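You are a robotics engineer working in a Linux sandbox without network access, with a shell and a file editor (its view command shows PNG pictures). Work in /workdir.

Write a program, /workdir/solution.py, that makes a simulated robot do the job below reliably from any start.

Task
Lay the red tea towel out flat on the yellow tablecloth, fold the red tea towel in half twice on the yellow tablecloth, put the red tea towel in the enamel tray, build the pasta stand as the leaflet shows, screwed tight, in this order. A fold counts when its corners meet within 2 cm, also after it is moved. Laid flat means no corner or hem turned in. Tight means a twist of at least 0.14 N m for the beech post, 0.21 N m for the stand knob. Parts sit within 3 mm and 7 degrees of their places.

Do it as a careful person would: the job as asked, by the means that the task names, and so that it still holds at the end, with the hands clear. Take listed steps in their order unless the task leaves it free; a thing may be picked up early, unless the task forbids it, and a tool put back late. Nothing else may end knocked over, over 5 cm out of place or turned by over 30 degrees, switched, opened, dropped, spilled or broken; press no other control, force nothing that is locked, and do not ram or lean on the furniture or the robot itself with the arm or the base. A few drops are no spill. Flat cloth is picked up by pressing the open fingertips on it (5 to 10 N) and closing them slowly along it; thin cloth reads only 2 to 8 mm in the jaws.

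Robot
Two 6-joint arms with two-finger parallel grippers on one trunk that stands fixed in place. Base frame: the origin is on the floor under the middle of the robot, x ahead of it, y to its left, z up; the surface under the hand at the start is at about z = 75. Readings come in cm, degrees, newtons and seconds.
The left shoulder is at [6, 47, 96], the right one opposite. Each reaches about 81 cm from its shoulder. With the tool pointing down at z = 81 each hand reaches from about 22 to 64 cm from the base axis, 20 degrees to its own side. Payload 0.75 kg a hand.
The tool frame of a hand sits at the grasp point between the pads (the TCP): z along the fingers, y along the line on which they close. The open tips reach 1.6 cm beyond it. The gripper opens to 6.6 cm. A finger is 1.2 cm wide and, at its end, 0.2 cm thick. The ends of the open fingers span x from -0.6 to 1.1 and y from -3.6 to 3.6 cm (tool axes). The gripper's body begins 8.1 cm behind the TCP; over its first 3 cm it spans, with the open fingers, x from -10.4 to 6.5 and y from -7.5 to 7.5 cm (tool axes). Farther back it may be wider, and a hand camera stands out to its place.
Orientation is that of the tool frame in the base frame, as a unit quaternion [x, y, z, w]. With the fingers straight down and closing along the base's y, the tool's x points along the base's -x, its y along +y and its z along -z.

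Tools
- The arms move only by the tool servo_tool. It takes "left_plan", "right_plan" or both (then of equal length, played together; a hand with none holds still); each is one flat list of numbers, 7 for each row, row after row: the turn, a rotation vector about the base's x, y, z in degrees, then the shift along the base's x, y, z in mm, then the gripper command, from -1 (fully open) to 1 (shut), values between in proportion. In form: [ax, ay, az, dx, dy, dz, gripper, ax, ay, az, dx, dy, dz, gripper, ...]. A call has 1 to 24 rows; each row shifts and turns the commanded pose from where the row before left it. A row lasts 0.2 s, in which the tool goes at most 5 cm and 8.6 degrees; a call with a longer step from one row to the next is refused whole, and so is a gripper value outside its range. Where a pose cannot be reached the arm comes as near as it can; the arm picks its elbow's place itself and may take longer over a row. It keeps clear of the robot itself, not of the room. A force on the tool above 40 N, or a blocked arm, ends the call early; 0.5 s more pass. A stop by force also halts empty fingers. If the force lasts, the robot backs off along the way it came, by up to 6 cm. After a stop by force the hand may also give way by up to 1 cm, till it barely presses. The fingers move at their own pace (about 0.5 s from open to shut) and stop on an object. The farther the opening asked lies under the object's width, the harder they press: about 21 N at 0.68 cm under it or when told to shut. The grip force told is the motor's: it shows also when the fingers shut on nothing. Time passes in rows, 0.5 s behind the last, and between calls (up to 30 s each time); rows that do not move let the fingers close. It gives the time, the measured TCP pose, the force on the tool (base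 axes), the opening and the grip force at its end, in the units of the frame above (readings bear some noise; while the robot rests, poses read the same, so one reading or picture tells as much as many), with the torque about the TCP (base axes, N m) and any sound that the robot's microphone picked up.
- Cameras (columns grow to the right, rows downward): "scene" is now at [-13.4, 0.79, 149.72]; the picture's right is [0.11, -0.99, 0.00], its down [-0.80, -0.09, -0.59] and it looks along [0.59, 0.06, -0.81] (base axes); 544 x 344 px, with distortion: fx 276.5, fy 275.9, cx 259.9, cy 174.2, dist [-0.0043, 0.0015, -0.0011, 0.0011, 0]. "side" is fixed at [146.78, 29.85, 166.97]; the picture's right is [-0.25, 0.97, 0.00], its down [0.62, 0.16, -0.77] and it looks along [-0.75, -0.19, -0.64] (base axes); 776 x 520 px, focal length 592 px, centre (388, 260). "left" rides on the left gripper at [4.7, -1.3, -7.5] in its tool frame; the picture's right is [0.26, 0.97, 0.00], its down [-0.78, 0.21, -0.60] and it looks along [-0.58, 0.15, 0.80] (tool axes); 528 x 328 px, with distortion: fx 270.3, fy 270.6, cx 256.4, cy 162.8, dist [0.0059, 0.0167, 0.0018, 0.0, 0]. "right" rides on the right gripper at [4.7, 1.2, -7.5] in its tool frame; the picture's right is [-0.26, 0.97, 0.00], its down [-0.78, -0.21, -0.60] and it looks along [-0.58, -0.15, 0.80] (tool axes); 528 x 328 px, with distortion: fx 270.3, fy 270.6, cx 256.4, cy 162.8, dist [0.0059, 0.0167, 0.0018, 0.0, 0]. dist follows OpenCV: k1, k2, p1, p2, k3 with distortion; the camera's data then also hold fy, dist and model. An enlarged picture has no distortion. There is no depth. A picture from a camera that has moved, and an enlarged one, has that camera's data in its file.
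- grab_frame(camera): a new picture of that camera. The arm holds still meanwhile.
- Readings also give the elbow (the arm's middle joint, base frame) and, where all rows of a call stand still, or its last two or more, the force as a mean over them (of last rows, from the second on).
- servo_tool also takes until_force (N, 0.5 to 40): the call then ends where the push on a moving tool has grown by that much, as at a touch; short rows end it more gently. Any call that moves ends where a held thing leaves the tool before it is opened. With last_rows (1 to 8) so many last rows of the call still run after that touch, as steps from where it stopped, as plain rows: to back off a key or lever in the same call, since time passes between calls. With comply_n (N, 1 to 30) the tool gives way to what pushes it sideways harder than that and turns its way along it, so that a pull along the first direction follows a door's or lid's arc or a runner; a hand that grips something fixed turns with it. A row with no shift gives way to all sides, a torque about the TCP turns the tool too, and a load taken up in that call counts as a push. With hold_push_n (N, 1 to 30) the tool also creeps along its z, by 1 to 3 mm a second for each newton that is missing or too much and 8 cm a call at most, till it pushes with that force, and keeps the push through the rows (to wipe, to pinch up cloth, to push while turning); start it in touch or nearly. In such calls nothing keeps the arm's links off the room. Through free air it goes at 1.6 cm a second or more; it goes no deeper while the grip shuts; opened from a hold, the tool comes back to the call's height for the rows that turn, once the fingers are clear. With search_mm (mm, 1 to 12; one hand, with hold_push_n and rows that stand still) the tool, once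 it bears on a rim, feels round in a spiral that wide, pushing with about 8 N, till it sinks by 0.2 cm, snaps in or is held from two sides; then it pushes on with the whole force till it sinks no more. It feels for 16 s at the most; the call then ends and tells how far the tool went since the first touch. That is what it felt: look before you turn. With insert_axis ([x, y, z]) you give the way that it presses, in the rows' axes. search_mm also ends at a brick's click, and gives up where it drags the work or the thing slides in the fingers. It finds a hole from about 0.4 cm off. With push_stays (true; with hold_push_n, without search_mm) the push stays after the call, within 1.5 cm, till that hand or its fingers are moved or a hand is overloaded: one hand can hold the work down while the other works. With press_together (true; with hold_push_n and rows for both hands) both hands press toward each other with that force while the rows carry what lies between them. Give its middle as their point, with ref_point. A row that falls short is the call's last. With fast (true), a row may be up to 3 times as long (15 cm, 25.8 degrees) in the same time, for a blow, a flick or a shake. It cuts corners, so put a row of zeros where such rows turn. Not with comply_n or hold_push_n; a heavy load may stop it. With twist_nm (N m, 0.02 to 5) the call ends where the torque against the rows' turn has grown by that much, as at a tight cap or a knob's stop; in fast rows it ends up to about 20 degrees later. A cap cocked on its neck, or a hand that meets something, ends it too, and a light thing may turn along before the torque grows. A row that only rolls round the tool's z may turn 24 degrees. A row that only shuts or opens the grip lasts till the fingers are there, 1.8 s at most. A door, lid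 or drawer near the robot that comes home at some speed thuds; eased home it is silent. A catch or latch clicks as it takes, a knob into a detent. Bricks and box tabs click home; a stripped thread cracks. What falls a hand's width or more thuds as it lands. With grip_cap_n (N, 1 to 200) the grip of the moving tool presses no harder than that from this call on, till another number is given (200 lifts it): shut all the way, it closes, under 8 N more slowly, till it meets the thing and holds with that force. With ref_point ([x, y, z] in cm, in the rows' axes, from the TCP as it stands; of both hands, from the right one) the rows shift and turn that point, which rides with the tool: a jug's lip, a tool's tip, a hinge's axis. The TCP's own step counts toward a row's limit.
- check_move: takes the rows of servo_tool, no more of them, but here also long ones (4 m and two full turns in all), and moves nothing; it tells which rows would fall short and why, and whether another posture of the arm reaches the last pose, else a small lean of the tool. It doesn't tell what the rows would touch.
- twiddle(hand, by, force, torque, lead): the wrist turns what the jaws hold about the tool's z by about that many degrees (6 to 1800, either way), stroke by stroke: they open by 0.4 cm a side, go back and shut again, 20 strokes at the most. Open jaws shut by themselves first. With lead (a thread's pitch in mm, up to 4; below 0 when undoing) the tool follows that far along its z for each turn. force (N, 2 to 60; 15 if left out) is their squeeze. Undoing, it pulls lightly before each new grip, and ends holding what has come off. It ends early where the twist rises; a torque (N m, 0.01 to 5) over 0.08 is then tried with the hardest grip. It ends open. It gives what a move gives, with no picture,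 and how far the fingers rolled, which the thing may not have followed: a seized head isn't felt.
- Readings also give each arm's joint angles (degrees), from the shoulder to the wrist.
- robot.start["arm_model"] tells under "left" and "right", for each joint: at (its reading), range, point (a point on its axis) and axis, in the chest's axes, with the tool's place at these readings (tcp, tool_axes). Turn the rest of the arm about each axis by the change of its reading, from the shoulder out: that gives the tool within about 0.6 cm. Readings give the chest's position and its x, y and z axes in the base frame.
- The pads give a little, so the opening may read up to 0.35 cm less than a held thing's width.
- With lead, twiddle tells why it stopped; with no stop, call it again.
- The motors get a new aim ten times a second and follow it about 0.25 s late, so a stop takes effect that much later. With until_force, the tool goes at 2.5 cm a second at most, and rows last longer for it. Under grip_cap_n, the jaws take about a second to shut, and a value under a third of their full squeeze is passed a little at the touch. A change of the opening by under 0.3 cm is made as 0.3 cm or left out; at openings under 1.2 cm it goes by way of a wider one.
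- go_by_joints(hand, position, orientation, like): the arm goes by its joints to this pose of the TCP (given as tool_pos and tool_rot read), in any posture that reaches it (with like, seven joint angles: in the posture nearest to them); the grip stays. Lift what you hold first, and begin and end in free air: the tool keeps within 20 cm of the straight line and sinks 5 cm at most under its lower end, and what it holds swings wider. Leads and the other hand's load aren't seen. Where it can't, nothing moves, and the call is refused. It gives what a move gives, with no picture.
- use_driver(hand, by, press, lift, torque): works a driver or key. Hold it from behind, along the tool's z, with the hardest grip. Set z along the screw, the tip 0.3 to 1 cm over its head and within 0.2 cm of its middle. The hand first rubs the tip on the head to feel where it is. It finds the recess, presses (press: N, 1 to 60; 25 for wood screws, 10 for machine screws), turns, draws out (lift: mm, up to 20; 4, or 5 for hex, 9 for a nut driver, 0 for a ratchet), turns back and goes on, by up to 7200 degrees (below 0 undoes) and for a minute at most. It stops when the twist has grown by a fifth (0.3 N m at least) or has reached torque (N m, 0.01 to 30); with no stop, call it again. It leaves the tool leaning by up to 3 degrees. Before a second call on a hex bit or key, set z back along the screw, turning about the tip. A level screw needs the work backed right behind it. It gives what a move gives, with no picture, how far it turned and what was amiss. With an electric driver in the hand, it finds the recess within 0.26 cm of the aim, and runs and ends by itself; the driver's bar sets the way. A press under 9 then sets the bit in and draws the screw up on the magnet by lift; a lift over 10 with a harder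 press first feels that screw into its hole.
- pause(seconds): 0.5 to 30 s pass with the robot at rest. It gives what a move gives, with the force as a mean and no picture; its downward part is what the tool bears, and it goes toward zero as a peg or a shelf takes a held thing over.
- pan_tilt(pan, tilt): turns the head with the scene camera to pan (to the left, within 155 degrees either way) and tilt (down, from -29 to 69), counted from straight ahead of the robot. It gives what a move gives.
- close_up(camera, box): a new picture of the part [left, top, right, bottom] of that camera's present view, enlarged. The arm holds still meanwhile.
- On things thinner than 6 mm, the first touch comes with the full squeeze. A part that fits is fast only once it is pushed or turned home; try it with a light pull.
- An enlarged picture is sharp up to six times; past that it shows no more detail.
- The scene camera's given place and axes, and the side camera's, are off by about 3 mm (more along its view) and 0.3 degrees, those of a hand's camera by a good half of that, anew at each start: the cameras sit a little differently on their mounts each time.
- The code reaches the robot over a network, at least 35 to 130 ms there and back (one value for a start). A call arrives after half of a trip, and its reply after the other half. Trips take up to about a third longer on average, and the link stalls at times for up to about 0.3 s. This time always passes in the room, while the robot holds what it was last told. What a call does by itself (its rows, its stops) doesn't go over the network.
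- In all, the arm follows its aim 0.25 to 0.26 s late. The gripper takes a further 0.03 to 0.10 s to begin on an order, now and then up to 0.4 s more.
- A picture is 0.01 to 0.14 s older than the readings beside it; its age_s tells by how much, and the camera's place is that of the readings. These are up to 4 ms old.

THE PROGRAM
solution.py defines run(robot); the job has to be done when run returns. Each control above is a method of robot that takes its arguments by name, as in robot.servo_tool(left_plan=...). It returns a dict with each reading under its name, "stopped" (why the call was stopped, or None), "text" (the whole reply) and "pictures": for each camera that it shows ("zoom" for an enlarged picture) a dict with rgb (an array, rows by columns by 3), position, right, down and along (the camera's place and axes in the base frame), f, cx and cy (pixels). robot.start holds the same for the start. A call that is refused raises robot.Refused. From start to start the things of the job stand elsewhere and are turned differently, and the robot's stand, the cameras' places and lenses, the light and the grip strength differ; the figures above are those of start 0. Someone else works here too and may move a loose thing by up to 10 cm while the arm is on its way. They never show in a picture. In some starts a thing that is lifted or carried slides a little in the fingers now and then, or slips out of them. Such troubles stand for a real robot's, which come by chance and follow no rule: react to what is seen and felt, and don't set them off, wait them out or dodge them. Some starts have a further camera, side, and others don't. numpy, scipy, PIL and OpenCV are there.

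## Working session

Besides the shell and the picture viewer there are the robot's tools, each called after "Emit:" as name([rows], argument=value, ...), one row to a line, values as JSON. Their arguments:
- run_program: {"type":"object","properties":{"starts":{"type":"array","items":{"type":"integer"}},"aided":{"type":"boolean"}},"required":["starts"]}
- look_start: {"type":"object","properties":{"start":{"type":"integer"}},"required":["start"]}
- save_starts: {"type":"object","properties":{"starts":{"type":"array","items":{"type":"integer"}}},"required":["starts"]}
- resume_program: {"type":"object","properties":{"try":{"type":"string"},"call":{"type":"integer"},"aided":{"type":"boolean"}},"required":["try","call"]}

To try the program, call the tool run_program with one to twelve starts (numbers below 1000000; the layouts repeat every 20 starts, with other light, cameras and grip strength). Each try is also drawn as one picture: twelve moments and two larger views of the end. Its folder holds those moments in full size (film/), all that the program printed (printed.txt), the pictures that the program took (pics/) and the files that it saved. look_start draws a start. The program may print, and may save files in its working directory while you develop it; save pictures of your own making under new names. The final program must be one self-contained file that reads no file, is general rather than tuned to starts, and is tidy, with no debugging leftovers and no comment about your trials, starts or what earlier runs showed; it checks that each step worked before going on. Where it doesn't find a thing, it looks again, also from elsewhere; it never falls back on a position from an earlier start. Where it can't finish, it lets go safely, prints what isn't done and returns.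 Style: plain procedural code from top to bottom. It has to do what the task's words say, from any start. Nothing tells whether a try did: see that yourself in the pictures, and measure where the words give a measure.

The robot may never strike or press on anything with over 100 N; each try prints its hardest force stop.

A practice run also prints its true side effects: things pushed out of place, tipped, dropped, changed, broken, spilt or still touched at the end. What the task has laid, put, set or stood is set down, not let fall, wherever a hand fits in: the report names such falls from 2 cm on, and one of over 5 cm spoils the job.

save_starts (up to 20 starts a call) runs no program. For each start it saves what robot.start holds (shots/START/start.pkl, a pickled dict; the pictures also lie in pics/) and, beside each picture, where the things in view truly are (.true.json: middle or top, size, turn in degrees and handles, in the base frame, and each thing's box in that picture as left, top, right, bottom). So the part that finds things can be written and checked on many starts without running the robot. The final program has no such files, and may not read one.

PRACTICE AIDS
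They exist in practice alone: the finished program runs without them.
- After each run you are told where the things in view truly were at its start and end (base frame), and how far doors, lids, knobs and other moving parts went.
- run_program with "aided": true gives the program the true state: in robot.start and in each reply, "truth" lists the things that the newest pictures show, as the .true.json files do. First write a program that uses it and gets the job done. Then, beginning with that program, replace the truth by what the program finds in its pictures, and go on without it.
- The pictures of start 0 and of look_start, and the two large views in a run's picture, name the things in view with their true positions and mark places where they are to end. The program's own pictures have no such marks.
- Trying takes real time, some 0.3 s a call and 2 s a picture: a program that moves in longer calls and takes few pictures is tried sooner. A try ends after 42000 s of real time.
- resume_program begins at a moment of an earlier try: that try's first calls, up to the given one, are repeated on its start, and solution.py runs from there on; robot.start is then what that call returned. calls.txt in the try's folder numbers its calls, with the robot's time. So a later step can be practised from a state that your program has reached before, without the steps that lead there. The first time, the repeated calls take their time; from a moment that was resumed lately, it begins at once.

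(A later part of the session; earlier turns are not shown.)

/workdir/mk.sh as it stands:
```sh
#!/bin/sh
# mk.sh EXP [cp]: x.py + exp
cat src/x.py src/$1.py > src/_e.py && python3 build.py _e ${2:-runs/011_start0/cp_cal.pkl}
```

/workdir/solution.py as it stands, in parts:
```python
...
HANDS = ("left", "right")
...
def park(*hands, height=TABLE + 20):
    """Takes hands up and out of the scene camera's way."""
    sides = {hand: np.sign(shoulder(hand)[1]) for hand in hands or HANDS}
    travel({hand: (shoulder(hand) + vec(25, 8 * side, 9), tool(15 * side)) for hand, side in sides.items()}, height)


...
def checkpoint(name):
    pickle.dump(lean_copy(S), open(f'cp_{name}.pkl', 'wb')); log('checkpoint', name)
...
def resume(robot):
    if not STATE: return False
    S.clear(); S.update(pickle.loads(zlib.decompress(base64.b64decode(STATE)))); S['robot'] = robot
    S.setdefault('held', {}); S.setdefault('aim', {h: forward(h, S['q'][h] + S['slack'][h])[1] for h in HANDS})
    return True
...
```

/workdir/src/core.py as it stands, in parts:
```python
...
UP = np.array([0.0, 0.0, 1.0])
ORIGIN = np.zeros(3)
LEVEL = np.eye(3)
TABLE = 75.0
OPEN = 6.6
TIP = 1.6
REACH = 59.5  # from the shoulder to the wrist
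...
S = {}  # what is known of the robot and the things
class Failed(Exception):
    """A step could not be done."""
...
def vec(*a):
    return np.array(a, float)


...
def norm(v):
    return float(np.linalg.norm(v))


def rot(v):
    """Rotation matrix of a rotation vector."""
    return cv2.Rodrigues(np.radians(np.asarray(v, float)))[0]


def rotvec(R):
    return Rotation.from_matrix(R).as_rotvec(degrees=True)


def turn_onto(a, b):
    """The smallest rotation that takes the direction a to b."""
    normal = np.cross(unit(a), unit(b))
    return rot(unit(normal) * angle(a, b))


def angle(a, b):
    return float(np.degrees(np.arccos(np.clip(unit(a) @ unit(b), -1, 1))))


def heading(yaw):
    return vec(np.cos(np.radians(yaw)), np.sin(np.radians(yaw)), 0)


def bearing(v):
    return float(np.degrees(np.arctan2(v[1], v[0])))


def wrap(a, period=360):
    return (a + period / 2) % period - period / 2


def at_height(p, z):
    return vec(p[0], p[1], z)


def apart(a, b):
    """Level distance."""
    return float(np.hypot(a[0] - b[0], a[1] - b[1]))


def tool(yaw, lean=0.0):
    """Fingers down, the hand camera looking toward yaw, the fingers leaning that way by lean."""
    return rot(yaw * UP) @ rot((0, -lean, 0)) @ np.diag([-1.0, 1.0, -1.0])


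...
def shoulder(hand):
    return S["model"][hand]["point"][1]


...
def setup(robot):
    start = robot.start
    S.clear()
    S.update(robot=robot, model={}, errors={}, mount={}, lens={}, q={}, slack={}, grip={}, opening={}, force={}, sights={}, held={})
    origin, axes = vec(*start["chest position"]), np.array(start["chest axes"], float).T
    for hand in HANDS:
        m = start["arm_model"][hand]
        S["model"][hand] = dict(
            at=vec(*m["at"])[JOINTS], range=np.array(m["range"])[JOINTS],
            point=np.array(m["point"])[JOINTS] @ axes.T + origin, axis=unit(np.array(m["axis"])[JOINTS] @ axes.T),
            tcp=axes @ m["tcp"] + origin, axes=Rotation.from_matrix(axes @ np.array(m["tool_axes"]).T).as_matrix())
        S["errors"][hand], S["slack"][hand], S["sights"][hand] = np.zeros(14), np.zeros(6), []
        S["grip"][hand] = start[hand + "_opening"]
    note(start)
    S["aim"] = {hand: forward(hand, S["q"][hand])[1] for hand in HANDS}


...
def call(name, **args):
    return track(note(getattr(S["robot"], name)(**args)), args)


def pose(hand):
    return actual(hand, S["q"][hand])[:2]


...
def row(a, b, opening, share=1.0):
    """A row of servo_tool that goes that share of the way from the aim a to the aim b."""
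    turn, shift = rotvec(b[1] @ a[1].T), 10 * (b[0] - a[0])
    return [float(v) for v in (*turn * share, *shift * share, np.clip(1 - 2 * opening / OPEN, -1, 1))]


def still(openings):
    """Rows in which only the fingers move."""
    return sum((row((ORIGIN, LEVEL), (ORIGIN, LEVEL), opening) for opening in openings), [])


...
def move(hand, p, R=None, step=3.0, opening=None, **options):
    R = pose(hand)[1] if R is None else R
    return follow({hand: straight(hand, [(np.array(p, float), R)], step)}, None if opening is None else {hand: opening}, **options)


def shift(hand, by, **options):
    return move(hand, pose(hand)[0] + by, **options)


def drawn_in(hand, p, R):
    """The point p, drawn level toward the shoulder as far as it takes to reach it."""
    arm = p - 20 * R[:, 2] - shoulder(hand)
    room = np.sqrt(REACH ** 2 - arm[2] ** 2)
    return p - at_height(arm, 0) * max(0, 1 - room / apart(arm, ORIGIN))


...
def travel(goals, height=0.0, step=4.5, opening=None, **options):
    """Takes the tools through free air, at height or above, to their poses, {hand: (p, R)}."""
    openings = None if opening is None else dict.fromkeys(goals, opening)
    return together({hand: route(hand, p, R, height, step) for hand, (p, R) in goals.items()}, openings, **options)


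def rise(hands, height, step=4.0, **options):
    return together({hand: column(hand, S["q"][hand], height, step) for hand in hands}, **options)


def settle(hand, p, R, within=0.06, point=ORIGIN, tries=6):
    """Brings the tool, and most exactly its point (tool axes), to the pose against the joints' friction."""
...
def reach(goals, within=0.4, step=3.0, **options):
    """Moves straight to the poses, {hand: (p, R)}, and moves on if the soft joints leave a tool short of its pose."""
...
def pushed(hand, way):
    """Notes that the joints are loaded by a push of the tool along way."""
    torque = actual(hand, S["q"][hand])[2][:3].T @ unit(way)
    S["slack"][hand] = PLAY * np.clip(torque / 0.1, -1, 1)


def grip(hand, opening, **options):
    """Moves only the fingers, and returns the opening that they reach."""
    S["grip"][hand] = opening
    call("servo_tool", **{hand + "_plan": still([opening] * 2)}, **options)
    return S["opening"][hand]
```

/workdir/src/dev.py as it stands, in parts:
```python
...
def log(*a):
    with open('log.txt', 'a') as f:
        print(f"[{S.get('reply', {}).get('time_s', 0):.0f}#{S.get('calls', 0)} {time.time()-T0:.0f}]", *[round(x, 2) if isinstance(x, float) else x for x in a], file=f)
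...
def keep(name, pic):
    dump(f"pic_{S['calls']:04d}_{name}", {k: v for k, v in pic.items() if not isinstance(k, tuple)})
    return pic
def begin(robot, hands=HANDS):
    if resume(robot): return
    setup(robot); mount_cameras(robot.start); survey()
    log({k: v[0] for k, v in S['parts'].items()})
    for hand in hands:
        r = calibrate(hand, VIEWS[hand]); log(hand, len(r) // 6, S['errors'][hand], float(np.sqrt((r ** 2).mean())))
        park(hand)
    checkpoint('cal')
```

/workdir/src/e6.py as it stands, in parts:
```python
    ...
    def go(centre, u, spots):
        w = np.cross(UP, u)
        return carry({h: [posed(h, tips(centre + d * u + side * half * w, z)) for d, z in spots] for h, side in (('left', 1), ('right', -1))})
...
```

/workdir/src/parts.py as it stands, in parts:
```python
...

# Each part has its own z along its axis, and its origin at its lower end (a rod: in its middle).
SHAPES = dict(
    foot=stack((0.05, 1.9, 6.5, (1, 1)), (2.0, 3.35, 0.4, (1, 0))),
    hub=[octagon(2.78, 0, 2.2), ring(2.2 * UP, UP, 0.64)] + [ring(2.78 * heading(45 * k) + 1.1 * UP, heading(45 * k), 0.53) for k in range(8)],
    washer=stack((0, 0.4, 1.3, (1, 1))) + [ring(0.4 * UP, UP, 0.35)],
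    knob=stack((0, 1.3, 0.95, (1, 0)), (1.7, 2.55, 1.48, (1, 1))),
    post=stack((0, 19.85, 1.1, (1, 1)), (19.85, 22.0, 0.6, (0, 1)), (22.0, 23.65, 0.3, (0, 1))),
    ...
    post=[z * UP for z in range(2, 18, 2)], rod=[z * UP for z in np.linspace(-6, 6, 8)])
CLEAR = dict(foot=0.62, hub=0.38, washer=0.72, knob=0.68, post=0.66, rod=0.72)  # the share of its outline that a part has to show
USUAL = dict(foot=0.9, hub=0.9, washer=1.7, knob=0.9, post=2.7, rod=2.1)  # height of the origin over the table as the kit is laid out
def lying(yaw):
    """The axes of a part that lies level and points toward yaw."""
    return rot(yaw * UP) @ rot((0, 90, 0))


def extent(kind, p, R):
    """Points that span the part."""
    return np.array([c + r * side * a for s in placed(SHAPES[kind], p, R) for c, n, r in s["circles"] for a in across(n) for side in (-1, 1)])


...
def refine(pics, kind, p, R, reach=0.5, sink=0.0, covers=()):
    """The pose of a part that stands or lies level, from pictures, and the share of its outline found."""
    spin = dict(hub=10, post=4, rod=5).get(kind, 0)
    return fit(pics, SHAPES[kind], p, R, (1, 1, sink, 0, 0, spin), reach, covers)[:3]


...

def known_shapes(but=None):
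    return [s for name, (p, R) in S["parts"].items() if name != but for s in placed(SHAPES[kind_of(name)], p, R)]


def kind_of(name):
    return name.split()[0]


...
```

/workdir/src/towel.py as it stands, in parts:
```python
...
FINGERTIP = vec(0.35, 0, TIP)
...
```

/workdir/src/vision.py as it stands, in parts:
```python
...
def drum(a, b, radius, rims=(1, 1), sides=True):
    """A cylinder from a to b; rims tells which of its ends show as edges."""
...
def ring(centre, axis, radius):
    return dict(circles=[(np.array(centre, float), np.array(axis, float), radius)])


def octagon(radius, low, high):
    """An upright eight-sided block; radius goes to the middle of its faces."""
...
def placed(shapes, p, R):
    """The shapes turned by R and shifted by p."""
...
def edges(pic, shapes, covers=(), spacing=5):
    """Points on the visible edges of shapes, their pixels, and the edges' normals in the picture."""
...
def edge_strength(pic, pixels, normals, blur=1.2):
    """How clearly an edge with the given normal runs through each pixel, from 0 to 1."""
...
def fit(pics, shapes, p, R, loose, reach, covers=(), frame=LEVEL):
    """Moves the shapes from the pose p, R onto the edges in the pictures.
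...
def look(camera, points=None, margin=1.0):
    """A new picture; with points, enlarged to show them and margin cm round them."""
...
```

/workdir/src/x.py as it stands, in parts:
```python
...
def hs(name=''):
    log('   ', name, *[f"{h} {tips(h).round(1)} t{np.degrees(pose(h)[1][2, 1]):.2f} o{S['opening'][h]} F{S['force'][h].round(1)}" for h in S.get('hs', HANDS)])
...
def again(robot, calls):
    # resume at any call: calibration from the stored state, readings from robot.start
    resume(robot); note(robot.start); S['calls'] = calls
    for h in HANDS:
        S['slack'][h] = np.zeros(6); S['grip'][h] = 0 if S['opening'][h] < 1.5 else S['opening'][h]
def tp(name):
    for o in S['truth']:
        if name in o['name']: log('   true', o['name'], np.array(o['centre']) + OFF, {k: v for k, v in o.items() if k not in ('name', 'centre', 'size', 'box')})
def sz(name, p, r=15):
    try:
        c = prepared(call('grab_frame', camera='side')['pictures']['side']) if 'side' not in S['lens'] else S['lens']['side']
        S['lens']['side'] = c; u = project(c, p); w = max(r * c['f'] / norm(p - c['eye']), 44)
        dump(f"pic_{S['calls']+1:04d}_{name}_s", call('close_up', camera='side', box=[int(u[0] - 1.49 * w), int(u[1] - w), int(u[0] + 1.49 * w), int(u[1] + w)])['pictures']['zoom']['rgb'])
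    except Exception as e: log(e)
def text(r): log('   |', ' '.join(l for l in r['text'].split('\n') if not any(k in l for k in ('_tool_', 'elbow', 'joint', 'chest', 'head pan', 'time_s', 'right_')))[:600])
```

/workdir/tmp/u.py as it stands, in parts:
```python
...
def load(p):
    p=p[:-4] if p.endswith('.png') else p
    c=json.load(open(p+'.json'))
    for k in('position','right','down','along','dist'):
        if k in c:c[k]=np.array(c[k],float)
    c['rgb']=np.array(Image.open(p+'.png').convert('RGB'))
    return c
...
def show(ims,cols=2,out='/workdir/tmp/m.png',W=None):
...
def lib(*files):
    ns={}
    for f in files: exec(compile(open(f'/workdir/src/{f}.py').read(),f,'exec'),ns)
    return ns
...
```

```bash
cd /workdir
cat build.py; ls runs/011_start0 runs/040_start0 | head -80; cat tmp/v.py tmp/z.py; cat src/s1.py src/s2.py
```

```text
import sys,zlib,base64,pickle
# build.py exp [checkpoint.pkl]
parts=['core','vision','parts','cloth','towel','stand','main']
import os
s=''.join(open(f'src/{p}.py').read() for p in parts if os.path.exists(f'src/{p}.py'))
if len(sys.argv)>1:
    st=''
    if len(sys.argv)>2:
        raw=open(sys.argv[2],'rb').read();st=base64.b64encode(zlib.compress(raw)).decode();print('call',pickle.loads(raw)['calls'])
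    s+=open('src/dev.py').read()+f'STATE={st!r}\n'+open(f'src/{sys.argv[1]}.py').read()
open('solution.py','w').write(s);compile(s,'solution.py','exec')
runs/011_start0:
calls.txt
cp_cal.pkl
film
film.png
log.txt
pic_0053_start.pkl
pic_0059_h.pkl
pic_0061_h.pkl
pic_0062_lifted.pkl
pic_0064_moved.pkl
pic_0070_a.pkl
pic_0083_b.pkl
pic_0096_c.pkl
pics
printed.txt
solution.py

runs/040_start0:
calls.txt
cp_foot.pkl
cp_handed.pkl
cp_over.pkl
film
film.png
log.txt
pic_0015_foot.pkl
pic_0027_lift_s.pkl
pic_0029_lift_s.pkl
pic_0039_foot_s.pkl
pic_0042_post.pkl
pic_0053_held_scene.pkl
pic_0055_held_left.pkl
pic_0056_held_scene.pkl
pic_0070_post_s.pkl
pic_0072_held_left.pkl
pic_0073_held_scene.pkl
pic_0074_foot.pkl
pic_0075_over_s.pkl
pics
printed.txt
solution.py
import sys;sys.path.insert(0,'/workdir/tmp')
from u import *
# v.py COLS W [pattern] [run]: kept pictures of the last run
run=sys.argv[4] if len(sys.argv)>4 else sorted(glob.glob('/workdir/runs/*'))[-1]
pats=(sys.argv[3] if len(sys.argv)>3 else '*').split(',')
fs=sorted({f for p in pats for f in glob.glob(f'{run}/pic_{p}.pkl')})
ims=[]
for f in fs:
    p=pickle.load(open(f,'rb'));W=int(sys.argv[2])
    im=p['rgb'] if isinstance(p,dict) else p
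    im=cv2.resize(im,(W,int(im.shape[0]*W/im.shape[1])),interpolation=cv2.INTER_AREA if W<im.shape[1] else cv2.INTER_LINEAR)
    cv2.putText(im,os.path.basename(f)[4:-4],(3,14),0,.5,(0,0,255),1,cv2.LINE_AA);ims.append(im)
show(ims,int(sys.argv[1]))
import sys;sys.path.insert(0,'/workdir/tmp')
from u import *
# z.py COLS W pattern x0,x1,y0,y1 [run]: crops of kept scene pictures round a table area (side pictures: centre crop)
run=sys.argv[5] if len(sys.argv)>5 else sorted(glob.glob('/workdir/runs/*'))[-1]
fs=sorted({f for p in sys.argv[3].split(',') for f in glob.glob(f'{run}/pic_{p}.pkl')})
fs=fs or sorted(glob.glob(f'{run}/pic_*.pkl'))[-2:]
x0,x1,y0,y1=map(float,sys.argv[4].split(','));W=int(sys.argv[2]);ims=[]
for f in fs:
    p=pickle.load(open(f,'rb'))
    if isinstance(p,dict):
        P=np.array([(x,y,z) for x in(x0,x1) for y in(y0,y1) for z in (75,79)]);c=(P-p['eye'])@p['axes'];px=np.c_[p['cx']+p['f']*c[:,0]/c[:,2],p['cy']+p['f']*c[:,1]/c[:,2]]
        a=np.maximum(px.min(0),0).astype(int);b=px.max(0).astype(int);im=p['rgb'][a[1]:b[1],a[0]:b[0]]
    else:
        h,w=p.shape[:2];im=p[int(.2*h):int(.8*h),int(.2*w):int(.7*w)]
    s=min(W/im.shape[1],.8*W/im.shape[0]);im=cv2.resize(im,None,fx=s,fy=s,interpolation=cv2.INTER_CUBIC);o=np.zeros((int(.8*W)+1,W+1,3),np.uint8);o[:im.shape[0],:im.shape[1]]=im
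    cv2.putText(o,os.path.basename(f)[4:-4],(3,14),0,.5,(0,0,255),1,cv2.LINE_AA);ims.append(o)
show(ims,int(sys.argv[1]))

def run(robot):
    fresh(robot); S['held'] = {}
    m = see_towel(); tray = tray_in(m['pic']); c = places(np.argwhere(m['towel']).mean(0))
    hover({'left': fingertips('left', c, 1.2, -30)}, OPEN); press({'left': 0}, 7); close_along({'left': ORIGIN}, 7); hs('p')
    t = tray[0]
    carry({'left': [fingertips('left', p, h, -10) for p, h in ((c, 5), (c, 27), (t, 27), (t, 4))]}, 3.5); let_go('left'); rise(['left'], TABLE + 15)
    checkpoint('towel')
    move_foot(vec(43, 20.5, TABLE)); aside('left'); sz('foot', vec(43, 20, 78)); tp('foot'); log(S['parts']['foot'][0]); checkpoint('foot')
    fetch_post(); sz('post', vec(38, 5, 98), 25); tp('post'); checkpoint('handed')
    f = S['parts']['foot'][0]; R = tool(outward('left', f))
    travel({'left': holding_at('left', f + 5 * UP, R)}, TABLE + 28, 3)
    fit_held('left', ['left', 'scene'], (0.3, 0.3, 0.3, 2, 2, 0.1)); spot('left', 'foot'); sz('over', f + 10 * UP, 20); tp('post'); log(held_pose('left')[0]); checkpoint('over')

def run(robot):
    resume(robot)
    move_foot(vec(43, 20.5, TABLE)); aside('left'); sz('foot', vec(43, 20, 78)); tp('foot'); log(S['parts']['foot'][0]); checkpoint('foot')
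    fetch_post(); sz('post', vec(38, 5, 98), 25); tp('post'); checkpoint('handed')
    f = S['parts']['foot'][0]; R = tool(outward('left', f))
    travel({'left': holding_at('left', f + 5 * UP, R)}, TABLE + 28, 3)
    fit_held('left', ['left', 'scene'], (0.3, 0.3, 0.3, 2, 2, 0.1)); spot('left', 'foot'); sz('over', f + 10 * UP, 20); tp('post'); log(held_pose('left')[0]); checkpoint('over')
```

```bash
cd /workdir && cat > tmp/t17.py <<'E'
import sys;sys.path.insert(0,'/workdir/tmp')
from u import *
fs=sorted(glob.glob('/workdir/runs/011_start0/pics/*.png'))
print([os.path.basename(f) for f in fs])
r=[f for f in fs if 'right' in f][1:5]
show([np.array(Image.open(f).convert('RGB')) for f in r],2)
E
python3 tmp/t17.py
```

```text
['000_left.png', '000_right.png', '000_scene.png', '000_side.png', '007_scene.png', '008_zoom.png', '009_zoom.png', '010_zoom.png', '011_zoom.png', '012_zoom.png', '013_zoom.png', '014_zoom.png', '016_zoom.png', '017_zoom.png', '020_left.png', '023_left.png', '026_left.png', '029_left.png', '031_left.png', '034_left.png', '036_left.png', '045_right.png', '048_right.png', '050_right.png', '053_right.png', '057_right.png', '061_right.png', '065_right.png', '069_zoom.png', '077_left.png', '079_left.png', '080_zoom.png', '082_zoom.png', '089_zoom.png', '105_zoom.png', '120_zoom.png']
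```

View /workdir/tmp/m.png

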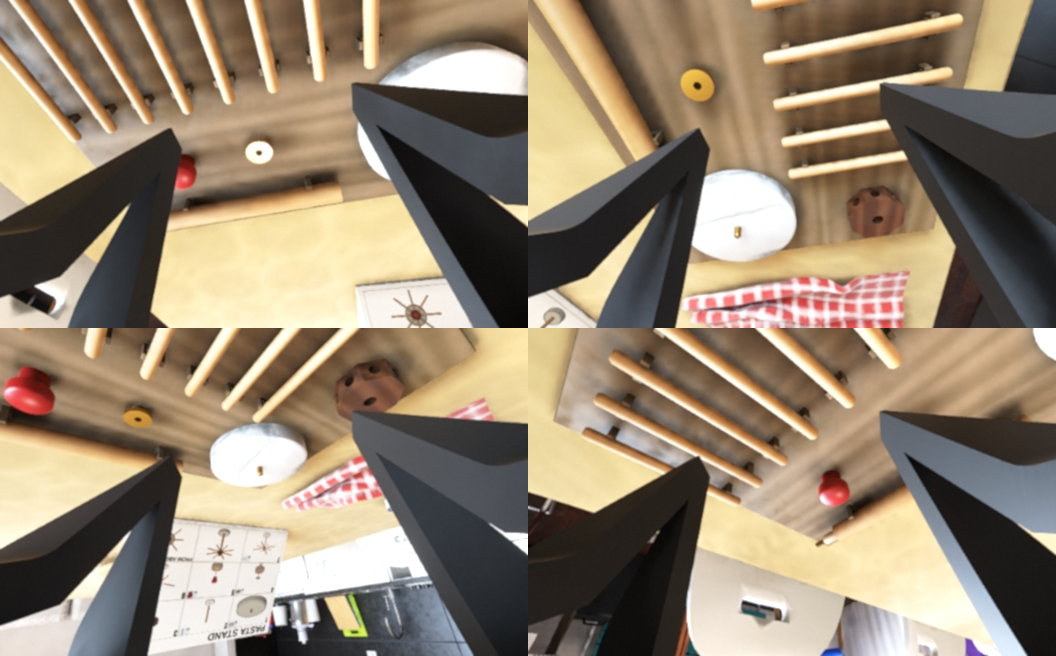

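```bash
cd /workdir && python3 - <<'E'
import re
s=open('src/parts.py').read()
s=s.replace('hub=[octagon(2.78, 0, 2.2), ring(2.2 * UP, UP, 0.64)] + [ring(2.78 * heading(45 * k) + 1.1 * UP, heading(45 * k), 0.53) for k in range(8)],',
 'hub=[octagon(FACE, 0, 2.2), ring(2.2 * UP, UP, 0.61)] + [ring(FACE * heading(45 * k) + 1.1 * UP, heading(45 * k), 0.49) for k in range(8)],')
s=s.replace('# Each part has its own z','FACE = 2.95  # from the middle of the hub to its faces\n# Each part has its own z')
s=s.replace('hub=0.38','hub=0.55')
s=s.replace('''def known_shapes(but=None):
    return [s for name, (p, R) in S["parts"].items() if name != but for s in placed(SHAPES[kind_of(name)], p, R)]
''','''def shapes_of(name):
    """The foot goes with all that is built on it."""
    return SHAPES[kind_of(name)] + (S["built"] if name == "foot" else [])


def known_shapes(but=None):
    return [s for name, (p, R) in S["parts"].items() if name != but for s in placed(shapes_of(name), p, R)]
''')
open('src/parts.py','w').write(s)
s=open('src/core.py').read()
s=s.replace('sights={}, held={})','sights={}, held={}, built=[])')
open('src/core.py','w').write(s)
s=open('src/dev.py').read()
s=s.replace("def begin(","_look = look\ndef look(camera, *a, **k):\n    return keep(camera, _look(camera, *a, **k))\ndef begin(")
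open('src/dev.py','w').write(s)
E
cp src/stand.py tmp/stand_old.py
cat > src/stand.py <<'E'


# ---------------------------------------------------------------- handling the parts

def need(done, what):
    if not done:
        raise Failed(what)


def spot(hand, name, reach=0.8):
    """Corrects the place of a part by a picture of the hand's camera, and tells whether it is there."""
    kind, (p, R) = kind_of(name), S["parts"][name]
    pic = look(hand, extent(kind, p, R), 2.5)
    p, R, share = max((refine([pic], kind, p, rot(turn * UP) @ R, reach, covers=known_shapes(name))
                       for turn in ((0, 15, -15) if kind == "hub" else (0,))), key=lambda f: f[2])
    log('spot', name, p, p - S["parts"][name][0], rotvec(R @ S["parts"][name][1].T), share)
    if share > 0.8 * CLEAR[kind]:
        S["parts"][name] = p, R
    return share > 0.8 * CLEAR[kind]


def take(hand, name, grasp, opening, within=0.1):
    """Picks a part up; grasp gives the tool's pose for the part's."""
    p, R = grasp(*S["parts"][name])
    travel({hand: (drawn_in(hand, p - 7 * R[:, 2], R), R)}, TABLE + 11, opening=OPEN)
    need(spot(hand, name), f"the {name} is not found")
    p, R = grasp(*S["parts"][name])
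    move(hand, p - 3 * R[:, 2], R, opening=opening)
    settle(hand, p - 3 * R[:, 2], R, 0.2, tries=2)
    move(hand, p, R, step=1.2)
    settle(hand, p, R, within, tries=3)
    (here, axes), (at, turned) = pose(hand), S["parts"].pop(name)
    S["held"][hand] = name, R.T @ (at - p) + axes.T @ (p - here) * (1, 0, 1), R.T @ turned
    width = grip(hand, 0)
    log('take', name, axes.T @ (here - p), rotvec(axes @ R.T), S["force"][hand], width)
    need(abs(width - WIDTH[kind_of(name)] + 0.15) < 0.3, f"the fingers miss the {name}")


def held_pose(hand):
    (p, R), (_, at, turned) = pose(hand), S["held"][hand]
    return p + R @ at, R @ turned


def holding_at(hand, p, R):
    """The tool pose that brings the held part to p, turned as the tool is at R."""
    return p - R @ S["held"][hand][1], R


def release(hand, by=1.6):
    """Opens the fingers and draws them back."""
    S["held"].pop(hand, None)
    grip(hand, min(S["opening"][hand] + by, OPEN))
    shift(hand, -5 * pose(hand)[1][:, 2], step=1.5, rest=0)


def set_down(hand, p, R):
    """Lowers the held part till it stands at p, and lets go."""
    goal = holding_at(hand, p, R)[0]
    reach({hand: (goal + 0.8 * UP, R)}, 0.3, 1.5)
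    for _ in range(6):
        before = pose(hand)[0][2]
        shift(hand, min(goal[2] - before, -0.3) * UP, step=0.5)
        log('  down', pose(hand)[0] - goal, S["force"][hand])
        if pose(hand)[0][2] < goal[2] + 0.06 or before - 0.08 < pose(hand)[0][2] < goal[2] + 0.35:
            break
    here, turned = held_pose(hand)
    S["parts"][S["held"][hand][0]] = at_height(here, p[2]), turn_onto(turned[:, 2], UP) @ turned
    release(hand)


def outward(hand, p):
    return bearing(p - shoulder(hand))


def leaning(hand, point, R, toward, spare=2.0, grip_point=ORIGIN):
    """The tool pose with grip_point (tool axes) at point, leaning from R toward a heading as far as the reach asks."""
    for lean in range(0, 80, 2):
        axes = rot(lean * heading(toward - 90)) @ R
        if norm(point - axes @ (grip_point + 20 * UP) - shoulder(hand)) < REACH - spare:
            break
    return point - axes @ grip_point, axes


def fit_held(hand, pics, loose, swings=(0,)):
    """Corrects how the part lies in the hand by pictures of it; it may have swung round the closing line by one of swings."""
    name, (p, R), (here, axes) = S["held"][hand][0], held_pose(hand), pose(hand)
    shapes, covers, pivot, best = SHAPES[kind_of(name)], known_shapes(), here + 0.8 * axes[:, 2], (p, R, 0.0)
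    for swing in swings:
        turn = rot(swing * axes[:, 1])
        best = max(best, fit(pics, shapes, pivot + turn @ (p - pivot), turn @ R, loose, 0.7, covers, axes)[:3], key=lambda f: f[2])
        if best[2] > 0.8:
            break
    seen, R, share, _ = fit(pics, shapes, *best[:2], loose, 0.3, covers, axes)
    log('held', name, seen - foot(), 'by', axes.T @ (seen - p), 'at', axes.T @ (seen - here), 'axis', axes.T @ R[:, 2], 'tilt', angle(R[:, 2], UP), share)
    if share > 0.65 * CLEAR[kind_of(name)]:
        S["held"][hand] = name, axes.T @ (seen - here), axes.T @ R
    return share > 0.65 * CLEAR[kind_of(name)]


def see_held(hand, cameras, loose, swings):
    points = extent(kind_of(S["held"][hand][0]), *held_pose(hand))
    return fit_held(hand, [look(camera, points, 1.5 + 0.2 * max(swings)) for camera in cameras], loose, swings)


def line_up(hand, p, axis, within=0.06, point=ORIGIN):
    """Brings a point of the held part (in its own axes) to p, and its axis along axis."""
    _, at, turned = S["held"][hand]
    R, at = turn_onto(held_pose(hand)[1][:, 2], axis) @ pose(hand)[1], at + turned @ point
    if norm(p - R @ at - pose(hand)[0]) > 0.5:
        move(hand, p - R @ at, R, step=1.2)
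    return settle(hand, p - R @ at, R, within, at)


def roll(hand, by, step=23.5, **options):
    """Turns the tool about its own axis by the last joint alone, and tells how far it went."""
    n, before = min(int(abs(by) / step) + 1, 24), S["q"][hand][5]
    rows = row((ORIGIN, LEVEL), (ORIGIN, rot(S["aim"][hand][:, 2] * by / n)), S["grip"][hand]) * n
    reply = call("servo_tool", **{hand + "_plan": rows}, **options)
    log('  roll', by, before - S["q"][hand][5], reply[hand + "_moment"], S["force"][hand], pose(hand)[0], rotvec(turn_onto(pose(hand)[1][:, 2], -UP)), S["opening"][hand])
    return before - S["q"][hand][5], bool(reply["stopped"])


# ---------------------------------------------------------------- building the stand

WIDTH = dict(foot=0.8, post=2.2, hub=2 * FACE, washer=2.6, knob=3.0, rod=1.0)  # between the fingers
ENTRY = dict(post=3.4, hub=24.2, washer=25.9, knob=25.9)  # the height over the table at which a part meets what it goes on
SEAT = dict(post=2.2, hub=22.05, washer=24.25, knob=24.65)  # and the height at which it ends
THREAD = 0.5  # how much higher a threaded part stands before it is turned
ROD, SOCKET = 7.25, 1.8  # half the length of a rod, and how deep it goes into the hub


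def foot():
    return S["parts"]["foot"][0]


def build_on(kind, p, R=LEVEL):
    """Notes that a part now belongs to the stand, at that pose from its foot."""
    axes = S["parts"]["foot"][1]
    S["built"] = S["built"] + placed(SHAPES[kind], axes.T @ p, axes.T @ R)


def fit_stand(pics, covers=(), turns=(0,), reach=0.8):
    """Where pictures show the stand, and what share of its outline; the hub may have turned by one of turns."""
    (p, R), best = S["parts"]["foot"], None
    for turn in turns:
        found = fit(pics, shapes_of("foot"), p, rot(turn * UP) @ R, (0.6, 0.6, 0.2, 0, 0, 4), reach, covers)[:3]
        best = max(best or found, found, key=lambda f: f[2])
        if best[2] > 0.75:
            break
    return best


def spot_stand(camera, low, high, margin=7.0, turns=(0,)):
    """Corrects the place of the stand by a picture of it between two heights."""
    p, R, share = fit_stand([look(camera, [foot() + low * UP, foot() + high * UP], margin)], (), turns, 1.0)
    log('stand', p, p - foot(), bearing(R[:, 0]), share)
    if share > 0.45:
        S["parts"]["foot"] = at_height(p, TABLE), R
    return share > 0.45


def gauge(hand, cameras, point, margin, loose, turns=(0,)):
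    """Corrects where the held part is believed to be, relative to the stand, by pictures that show both round point."""
    covers, pics, yaws = placed(SHAPES[kind_of(S["held"][hand][0])], *held_pose(hand)), [], []
    for camera in cameras:
        pic = look(camera, point, margin)
        seen, R, share = fit_stand([pic], covers, turns)
        log('   reg', camera, seen - foot(), bearing(R[:, 0]), share)
        if share > 0.45:
            pics.append(dict(pic, eye=pic["eye"] + foot() - seen))
            yaws.append(wrap(bearing(R[:, 0]) - bearing(S["parts"]["foot"][1][:, 0])))
    if len(pics) < 2:
        return False
    S["parts"]["foot"] = foot(), rot(np.median(yaws) * UP) @ S["parts"]["foot"][1]
    return fit_held(hand, pics, loose, (0, 5, -5, 11, -11, 18, -18))


def move_foot(goal):
    """Lifts the foot by its stud to where the left hand can work straight down on it."""
    take("left", "foot", lambda p, R: leaning("left", p + 2.35 * UP, tool(outward("left", p)), outward("left", p), 4.5, FINGERTIP), 3)
    p, R = pose("left")
    reach({"left": (p + 3 * UP, R)}, 0.8, 1.0)
    hs('lifted')
    R = rot(wrap(outward("left", goal) - outward("left", p)) * UP) @ R
    move("left", holding_at("left", goal + 3.2 * UP, R)[0], R, step=1.8)
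    hs('moved')
    set_down("left", goal, R)


def fetch_post():
    """The right hand picks the post up by its lower half and passes its top to the left hand."""
    take("right", "post", lambda p, R: leaning("right", p + 7.5 * R[:, 2], tool(bearing(R[:, 2])), bearing(R[:, 2]) + 90, 1.5, 0.5 * UP), 3.7)
    rise(["right"], TABLE + 12, 2.5)
    meeting = shoulder("right") + vec(30, 50, -3)
    way = outward("right", meeting)
    travel({"right": (meeting, tool(way, 45))}, TABLE + 16, 3.5)
    need(see_held("right", ["scene"], (0.5, 0.1, 0.2, 0.5, 3, 0.5), (0, 4, -4, 8, -8, 12, 16, 20)), "the post is not in the right hand")

    def top(back):
        p, R = held_pose("right")
        return p + (18.9 + back) * R[:, 2], turn_onto(UP, R[:, 2]) @ tool(way - 90)

    travel({"left": top(9)}, TABLE + 30, opening=OPEN)
    need(see_held("right", ["left", "scene"], (0.4, 0.4, 0.4, 2, 3, 2), (0, -3, 3)), "the left hand does not see the post")
    move("left", *top(3), opening=4.5)
    settle("left", *top(3), 0.2, tries=2)
    move("left", *top(0), step=1.2)
    settle("left", *top(0), 0.07)
    (p, R), (here, axes) = held_pose("right"), pose("left")
    S["held"]["left"] = "post", axes.T @ (p - here), axes.T @ R
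    need(grip("left", 0) > 1.6, "the left hand missed the post")
    release("right", 2.5)


def watch(height):
    """Takes the right hand to where its camera sees the stand at that height from the side."""
    way = outward("right", foot())
    travel({"right": leaning("right", foot() + (height + 1) * UP - 16 * heading(way), tool(way, 45), way)}, TABLE + 12, opening=OPEN)


def put_on(margin):
    """The left hand lowers its part onto the stand's axis."""
    name = S["held"]["left"][0]
    entry, rest = ENTRY[name], SEAT[name] + THREAD * (name in ("post", "knob"))

    def seen():
        need(gauge("left", ("scene", "right", "left"), foot() + entry * UP, margin, (0.3, 0.3, 0.3, 1, 2, 4 * (name == "hub"))),
             f"the {name} is not seen over the stand")
        p, R = held_pose("left")
        return apart(p, foot()), p[2] - TABLE, angle(R[:, 2], UP)

    off, height, tilt = seen()
    for _ in range(5):
        for _ in range(4):
            line_up("left", foot() + (entry + 0.3) * UP, UP)
            off, height, tilt = seen()
            if off < 0.07 and tilt < 1.2:
                break
        shift("left", (max(entry - 0.6, rest - 0.1) - height) * UP, step=0.3)
        hs('down')
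        off, height, tilt = seen()
        tp(name)
        if height < entry - 0.3 and off < 0.25 and tilt < 4:
            if height > rest + 0.1:
                shift("left", (rest - 0.1 - height) * UP, step=0.4)
                hs('home')
            return
        shift("left", (entry + 0.6 - height) * UP, step=0.5)
    raise Failed(f"the {name} does not go on")


def centre_on_stand(height, off=0.15):
    """Sets the open left hand upright round the stand's top, with the stand's axis off toward the camera."""
    spot_stand("left", 2, height - 3, turns=(0, -9, 9, -18, 18))
    R = turn_onto(pose("left")[1][:, 2], -UP) @ pose("left")[1]
    settle("left", foot() + height * UP - off * R[:, 0], R, 0.12, tries=4)


def regrip(name, height, joint):
    """The left hand lets go of the stand's top, rolls till its last joint has that angle, and takes hold again."""
    S["held"].pop("left", None)
    grip("left", WIDTH[name] + 1.5)
    roll("left", S["q"]["left"][5] - joint)
    centre_on_stand(height)
    need(grip("left", 0) > WIDTH[name] - 0.5, f"the fingers miss the {name}")


def screw(name, height, torque):
    """Turns a part down its thread till the foot turns along; then presses the foot down, and turns on till the twist is torque."""
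    snug = False
    for _ in range(16):
        regrip(name, height, 0 if snug else 160)
        if snug:
            tp('foot'); tp('post'); tp('knob')
            call("servo_tool", left_plan=still([0] * 5), hold_push_n=10, push_stays=True)
            hs('pressed')
            tight = roll("left", 36, 1.5, twist_nm=torque, hold_push_n=10)[1]
            text(S["reply"])
            pushed("left", -UP)
            sz('tw', foot() + 13 * UP, 17); tp('foot'); tp('post'); tp('knob')
            if tight:
                return
            snug = False
        else:
            snug = roll("left", 320, twist_nm=0.09)[1]
            sz('tw', foot() + 13 * UP, 17); tp(name); tp('foot')
    raise Failed(f"the {name} does not get tight")


def pass_on(name, place, height, opening):
    """The right hand brings a small part to the place where the left can take it straight from above."""
    lean = angle(leaning("right", place + height * UP, tool(0), outward("right", place), 2.0, FINGERTIP)[1][:, 2], -UP)

    def grasp(p, R=None):
        return leaning("right", p + height * UP, tool(outward("right", p), lean), outward("right", p), 1.0, FINGERTIP)

    take("right", name, grasp, opening)
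    p, R = grasp(place)
    travel({"right": (p + 3 * UP, R)}, TABLE + 9, 3.5)
    set_down("right", place, R)


def fetch(name, height, opening, period=0):
    """The left hand takes a part from above and brings it over the stand."""
    def grasp(p, R):
        yaw = outward("left", p) + 40
        return leaning("left", p + height * UP, tool(yaw + (period and wrap(bearing(R[:, 0]) - yaw, period))), outward("left", p), 1.0, vec(0.2, 0, TIP))

    p = S["parts"][name][0]
    travel({"left": (drawn_in("left", at_height(p, TABLE + 30), tool(0)), tool(0))}, TABLE + 31)
    take("left", name, grasp, opening)
    upright = turn_onto(S["held"]["left"][2][:, 2], -UP)
    travel({"left": holding_at("left", foot() + 27 * UP, tool(40) @ upright)}, TABLE + 31, 3.5)


def socket(way):
    """The mouth of the hub's hole that faces most against the heading way, and the way into it."""
    inward = heading(way + wrap(bearing(S["parts"]["foot"][1][:, 0]) - way, 45))
    return foot() + (SEAT["hub"] + 1.1) * UP - FACE * inward, inward


def turn_stand(way, by):
    """The left hand turns the stand clockwise by its knob, till a hole faces against way, and keeps hold with its fingers closing that way."""
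    by += wrap(bearing(S["parts"]["foot"][1][:, 0]) - by - way, 45)
    regrip("knob", SEAT["knob"] + 2.9, S["q"]["left"][5] + wrap(way + 90 + by - bearing(-pose("left")[1][:, 0] * -1)))
    turned = roll("left", by, 8)[0]
    S["parts"]["foot"] = foot(), rot(-turned * UP) @ S["parts"]["foot"][1]
    need(spot_stand("left", 18, 24, turns=(0, 9, -9, 18, -18)), "the stand is not seen")


def rod_end(pic, p, axis):
    """How far the back end of a rod lies along axis from p, where it is expected."""
    def shown(a, b, rims):
        _, pixels, normals = edges(pic, [drum(p + a * axis, p + b * axis, 0.5, rims)], spacing=2)
        return edge_strength(pic, pixels[:, None], normals[:, None])[0].mean() if len(pixels) > 5 else 0.3

    return max(np.arange(-2.5, 1.5, 0.05), key=lambda d: shown(d + 0.15, d + 1, (1, 0)) - shown(d - 1, d - 0.15, (0, 0)))


def insert_rod(name, way):
    """The right hand takes a rod near its end and pushes it into the hub, which the left hand holds."""
    mouth, inward = socket(way)
    lean = angle(leaning("right", mouth - (11 - SOCKET) * inward, tool(way), way, 1.5, 0.9 * UP)[1][:, 2], -UP)
    p, R = S["parts"][name]
    S["parts"][name] = p, lying(wrap(bearing(R[:, 2]) - outward("right", p), 180) + outward("right", p))

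    def grasp(p, R):
        axes = tool(bearing(R[:, 2]), lean)
        return p - 3.75 * R[:, 2] - axes @ vec(0.2, 0, 0.9), axes

    take("right", name, grasp, 2.8)
    travel({"right": holding_at("right", mouth - (ROD + 3) * inward, tool(bearing(inward), lean))}, TABLE + 16, 4)
    need(see_held("right", ["scene"], (0.4, 0.1, 0.3, 0.5, 4, 0.5), (0, 8, -8, 16, -16, 24, -24, 32, -32)), "the rod is not in the right hand")
    tp('rod')
    for _ in range(4):
        mouth, inward = socket(way)
        line_up("right", mouth - 0.35 * inward, inward, point=ROD * UP)
        need(gauge("right", ("scene", "left"), mouth - 3 * inward, 7, (0.3, 0.3, 0.3, 1.5, 1.5, 1.5)), "the rod is not seen at the hub")
        (p, R), (mouth, inward) = held_pose("right"), socket(way)
        log('off', np.cross(p + ROD * R[:, 2] - mouth, inward), angle(R[:, 2], inward))
        if norm(np.cross(p + ROD * R[:, 2] - mouth, inward)) < 0.07:
            break
    for _ in range(5):
        shift("right", 0.7 * inward, step=0.3)
        hs('in')
        p, R = held_pose("right")
        pic = look("scene", mouth - 6 * inward, 9)
        log('   depth', (p + ROD * R[:, 2] - mouth) @ inward, rod_end(pic, p - ROD * R[:, 2], R[:, 2]))
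        tp('rod'); tp('hub')
    release("right")
    build_on("rod", mouth + (SOCKET - ROD) * inward - foot(), lying(bearing(inward)))
E
python3 - <<'E'
s=open('/workdir/src/stand.py').read()
s=s.replace('bearing(-pose("left")[1][:, 0] * -1)','bearing(pose("left")[1][:, 0])')
open('/workdir/src/stand.py','w').write(s)
s=open('/workdir/src/x.py').read()
s=s.replace("        if name in o['name']: log(","        if name in o['name'] and (name != 'rod' or o['centre'][2] > 80): log(")
open('/workdir/src/x.py','w').write(s)
E
python3 - <<'E'
import sys;sys.path.insert(0,'/workdir/tmp')
from u import *
ns=lib('core');globals().update(ns)
print(tool(40)[:,0],tool(40,20)[:,0],tool(40,20)[:,2])
E
```

```text
[-0.76604444 -0.64278761  0.        ] [-0.71984631 -0.60402277 -0.34202014] [ 0.26200263  0.21984631 -0.93969262]
```

```bash
cd /workdir && python3 - <<'E'
s=open('src/stand.py').read()
s=s.replace('''wrap(way + 90 + by - bearing(pose("left")[1][:, 0]))''','''wrap(way + 90 + by - bearing(pose("left")[1][:, 0]))''')
s=s.replace('''    lean = angle(leaning("right", mouth - (11 - SOCKET) * inward, tool(way), way, 1.5, 0.9 * UP)[1][:, 2], -UP)
''','''    lean = 42
''')
s=s.replace('return p - 3.75 * R[:, 2] - axes @ vec(0.2, 0, 0.9), axes','return p - 3.2 * R[:, 2] - axes @ vec(0.3, 0, 0.9), axes')
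open('src/stand.py','w').write(s)
E
cat > src/s5.py <<'E'

def run(robot):
    resume(robot); S['hs'] = ['left']; S['held'] = {}
    S['built'] = []; del S['parts']['post']; S['parts']['foot'] = foot() + vec(0, 0.35, 0), LEVEL; build_on('post', SEAT['post'] * UP)
    S['parts']['hub'] = S['parts']['hub'][0], LEVEL
    place = S['parts']['hub'][0].copy(); S['place'] = place
    park('right'); fetch('hub', 0.4, OPEN, 45); watch(25); put_on(5)
    R = held_pose('left')[1]; release('left'); S['parts']['foot'] = foot(), rot(bearing(R[:, 0]) * UP); build_on('hub', SEAT['hub'] * UP, foot_axes())
    spot_stand('scene', 19, 25, 3); sz('hub', foot() + 22 * UP, 7); tp('hub'); tp('post'); checkpoint('hub')
    pass_on('washer', place, 0.1, 4); tp('washer'); park('right'); checkpoint('w1'); fetch('washer', 0.1, 4); watch(26); put_on(4); release('left'); build_on('washer', SEAT['washer'] * UP)
    sz('washer', foot() + 22 * UP, 7); tp('washer'); checkpoint('washer')
    pass_on('knob', place, 1.1, 4.5); tp('knob'); park('right'); fetch('knob', 1.2, 4.5); watch(26); put_on(4); park('right'); checkpoint('k1')
    screw('knob', SEAT['knob'] + 2.9, 0.25); build_on('knob', SEAT['knob'] * UP); checkpoint('knob')
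    way = outward('right', foot()); S['hs'] = HANDS
    turn_stand(way, 25); checkpoint('r0'); insert_rod('rod %d' % max(range(8), key=lambda k: S['parts']['rod %d' % k][0][1]), way); sz('rod', foot() + 22 * UP, 15); checkpoint('r1')
def foot_axes(): return S['parts']['foot'][1]
E
cat > tmp/dry.py <<'E'
# dry run of solution.py against a kinematic stand-in (reach check only)
import sys,pickle,numpy as np,os
os.chdir('/tmp');ns={};exec(compile(open('/workdir/solution.py').read(),'s','exec'),ns)
st=pickle.load(open('/workdir/shots/0/start.pkl','rb'))
class R: start=st
ns['setup'](R);ns['mount_cameras'](st)
S=ns['S'];old=pickle.load(open('/workdir/runs/011_start0/cp_cal.pkl','rb'))
for k in ('errors','mount','parts'): S[k]=old[k]
VERB=1
def follow_(ways,openings=None,rest=1,free=True,**o):
    for h,w in ways.items():
        w=np.array([S['q'][h],*w]);S['q'][h]=w[-1]
        if len(w)>4 and VERB:print(h,len(w),'maxstep',abs(np.diff(w,axis=0)).max().round(0),'lo',w.min(0).round(0),'hi',w.max(0).round(0),ns['tips'](h).round(1))
    return dict(stopped=None)
ns['follow']=follow_
for k in ('log','hs','sz','sv','tp','checkpoint','text','look'): ns[k]=lambda *a,**k:None
for k in ('spot','see_held','gauge','spot_stand'): ns[k]=lambda *a,**k:True
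ns['rod_end']=lambda *a:0
ns['call']=lambda *a,**k:dict(stopped=None)
def roll_(hand,by,*a,**k):
    S['q'][hand]=S['q'][hand]-np.r_[np.zeros(5),by];return by,'twist_nm' in k
ns['roll']=roll_
def grip_(hand,o,**k):
    S['opening'][hand]=ns['WIDTH'][ns['kind_of'](S['held'][hand][0])]-.15 if hand in S['held'] else 3;return S['opening'][hand]
ns['grip']=grip_
globals().update(ns)
E
cat > tmp/d1.py <<'E'
exec(open('/workdir/tmp/dry.py').read())
VERB=0;run(R)
VERB=1
way=outward('right',foot())
for n in sorted([n for n in S['parts'] if 'rod' in n],key=lambda n:-S['parts'][n][0][1]):
    print(n,S['parts'][n][0]);VERB=0;turn_stand(way,90);VERB=1;print(S['q']['left']);insert_rod(n,way)
E
./mk.sh s5 runs/044_start0/cp_post.pkl && python3 tmp/d1.py 2>&1 | tail -42
```

```text
call 166
rod 3 [36.49 -6.08 77.1 ]
[35.11 16.45 74.35  2.76 88.14  4.97]
right 15 maxstep 10.0 lo [ 61.  25.  65. -56.  45.  -1.] hi [ 77.  30. 104.   1.  55. 116.] [29.  -6.1 81.7]
right 18 maxstep 9.0 lo [ 61.  22.  80. -62.  35.  -1.] hi [ 71.  39. 101.   1.  57. 119.] [34.8  6.9 97.6]
right 5 maxstep 2.0 lo [61. 29. 57.  1. 44. -1.] hi [61. 37. 65.  1. 45. -1.] [ 36.1   9.3 101.3]
rod 1 [36.48 -9.9  77.1 ]
[35.11 16.45 74.35  2.76 88.14  4.97]
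right 15 maxstep 10.0 lo [ 61.  21.  65. -59.  45.  -1.] hi [ 76.  29. 114.   1.  53. 120.] [29.  -9.9 81.7]
right 18 maxstep 9.0 lo [ 61.  17.  80. -68.  35.  -1.] hi [ 70.  35. 110.   1.  53. 125.] [34.8  6.9 97.6]
right 5 maxstep 2.0 lo [61. 29. 57.  1. 44. -1.] hi [61. 37. 65.  1. 45. -1.] [ 36.1   9.3 101.3]
rod 0 [ 36.48 -13.71  77.1 ]
[35.11 16.45 74.35  2.76 88.14  4.97]
right 16 maxstep 10.0 lo [ 61.  16.  65. -63.  45.  -1.] hi [ 75.  29. 122.   1.  52. 125.] [ 29.  -13.7  81.7]
right 19 maxstep 9.0 lo [ 61.  12.  80. -75.  35.  -1.] hi [ 67.  31. 119.   1.  50. 132.] [34.8  6.9 97.6]
right 5 maxstep 2.0 lo [61. 29. 57.  1. 44. -1.] hi [61. 37. 65.  1. 45. -1.] [ 36.1   9.3 101.3]
rod 2 [ 36.46 -17.52  77.1 ]
[35.11 16.45 74.35  2.76 88.14  4.97]
right 16 maxstep 10.0 lo [ 61.  12.  65. -68.  44.  -1.] hi [ 73.  29. 130.   1.  51. 129.] [ 29.  -17.5  81.7]
right 19 maxstep 9.0 lo [ 61.   7.  80. -82.  35.  -1.] hi [ 65.  28. 127.   1.  47. 139.] [34.8  6.9 97.6]
right 5 maxstep 2.0 lo [61. 29. 57.  1. 44. -1.] hi [61. 37. 65.  1. 45. -1.] [ 36.1   9.3 101.3]
rod 5 [ 36.42 -21.33  77.1 ]
[35.11 16.45 74.35  2.76 88.14  4.97]
right 17 maxstep 10.0 lo [ 61.   7.  65. -73.  42.  -1.] hi [ 71.  29. 138.   1.  49. 134.] [ 29.  -21.3  81.7]
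right 19 maxstep 11.0 lo [ 61.   1.  80. -91.  35.  -1.] hi [ 62.  25. 134.   1.  44. 146.] [34.8  6.9 97.6]
right 5 maxstep 2.0 lo [61. 29. 57.  1. 44. -1.] hi [61. 37. 65.  1. 45. -1.] [ 36.1   9.3 101.3]
rod 4 [ 36.42 -25.14  77.1 ]
[35.11 16.45 74.35  2.76 88.14  4.97]
right 17 maxstep 11.0 lo [ 61.   2.  65. -79.  40.  -1.] hi [ 68.  29. 146.   1.  48. 138.] [ 29.  -25.1  81.7]
right 19 maxstep 13.0 lo [  58.   -4.   80. -101.   35.   -1.] hi [ 61.  24. 141.   1.  41. 154.] [34.8  6.9 97.6]
right 5 maxstep 2.0 lo [61. 29. 57.  1. 44. -1.] hi [61. 37. 65.  1. 45. -1.] [ 36.1   9.3 101.3]
rod 7 [ 36.34 -28.93  77.1 ]
[35.11 16.45 74.35  2.76 88.14  4.97]
right 17 maxstep 14.0 lo [ 61.  -3.  65. -86.  38.  -1.] hi [ 64.  29. 153.   1.  47. 143.] [ 28.9 -28.9  81.7]
right 19 maxstep 16.0 lo [  53.  -10.   80. -112.   34.   -1.] hi [ 61.  24. 148.   1.  38. 162.] [34.8  6.9 97.6]
right 5 maxstep 2.0 lo [61. 29. 57.  1. 44. -1.] hi [61. 37. 65.  1. 45. -1.] [ 36.1   9.3 101.3]
```

Emit:
resume_program(try="044_start0", call=166, aided=true)

```text
start 0: the program ran to its end; ended at 781 s after 424 calls; force stops 0; side effects: stand knob is still touched; picture: runs/045_start0/film.png
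truly, at the start (base frame, cm): red tea towel middle [46.5, 27.4, 76.0], its own corners [[29.7, 34.5, 75.1], [28.4, 21.3, 75.1], [63.8, 21.8, 75.1], [61.5, 36.3, 75.1]], 51% lying open; yellow tablecloth top [58.6, 16.1, 75.0], turned -90.0 degrees; towel tray top [39.6, 48.6, 75.4], turned -75.0 degrees; marble foot middle [50.1, 3.1, 77.6], turned -90.0 degrees; walnut hub middle [34.6, 5.1, 77.0], turned -90.0 degrees; brass washer middle [49.1, -12.9, 76.9], turned -90.0 degrees; drying rod middle [36.1, -2.4, 77.1], turned -90.0 degrees; drying rod middle [36.1, -6.2, 77.1], turned -90.0 degrees; drying rod middle [36.1, -10.0, 77.1], turned -90.0 degrees; drying rod middle [36.1, -13.8, 77.1], turned -90.0 degrees; drying rod middle [36.1, -17.6, 77.1], turned -90.0 degrees; drying rod middle [36.1, -21.4, 77.1], turned -90.0 degrees; drying rod middle [36.1, -25.2, 77.1], turned -90.0 degrees; drying rod middle [36.1, -29.0, 77.1], turned -90.0 degrees; beech post middle [55.6, -17.8, 77.7], turned 0.0 degrees; stand knob middle [49.1, -20.9, 77.4], turned -90.0 degrees
truly, at the end (base frame, cm): red tea towel middle [39.1, 46.5, 78.1], its own corners [[37.5, 51.9, 75.5], [33.5, 44.3, 75.5], [46.5, 45.6, 75.5], [40.7, 50.4, 75.5]], 21% lying open; yellow tablecloth top [58.6, 16.1, 75.0], turned -90.0 degrees; towel tray top [39.6, 48.6, 75.4], turned -75.0 degrees; marble foot middle [41.4, 20.4, 76.8], turned -19.0 degrees; walnut hub middle [41.5, 20.4, 98.4], turned 47.0 degrees; brass washer middle [41.6, 20.4, 99.7], turned 80.0 degrees; drying rod middle [40.0, 12.7, 75.5], turned 91.0 degrees; drying rod middle [35.8, -5.9, 77.1], turned -90.0 degrees; drying rod middle [35.8, -9.7, 77.1], turned -90.0 degrees; drying rod middle [35.9, -13.5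, 77.1], turned -90.0 degrees; drying rod middle [35.9, -17.3, 77.1], turned -90.0 degrees; drying rod middle [36.0, -21.1, 77.1], turned -90.0 degrees; drying rod middle [36.0, -24.9, 77.1], turned -90.0 degrees; drying rod middle [36.0, -28.7, 77.1], turned -90.0 degrees; beech post middle [41.5, 20.4, 89.1], turned -107.0 degrees; stand knob middle [41.6, 20.5, 101.4], turned -103.0 degrees
```

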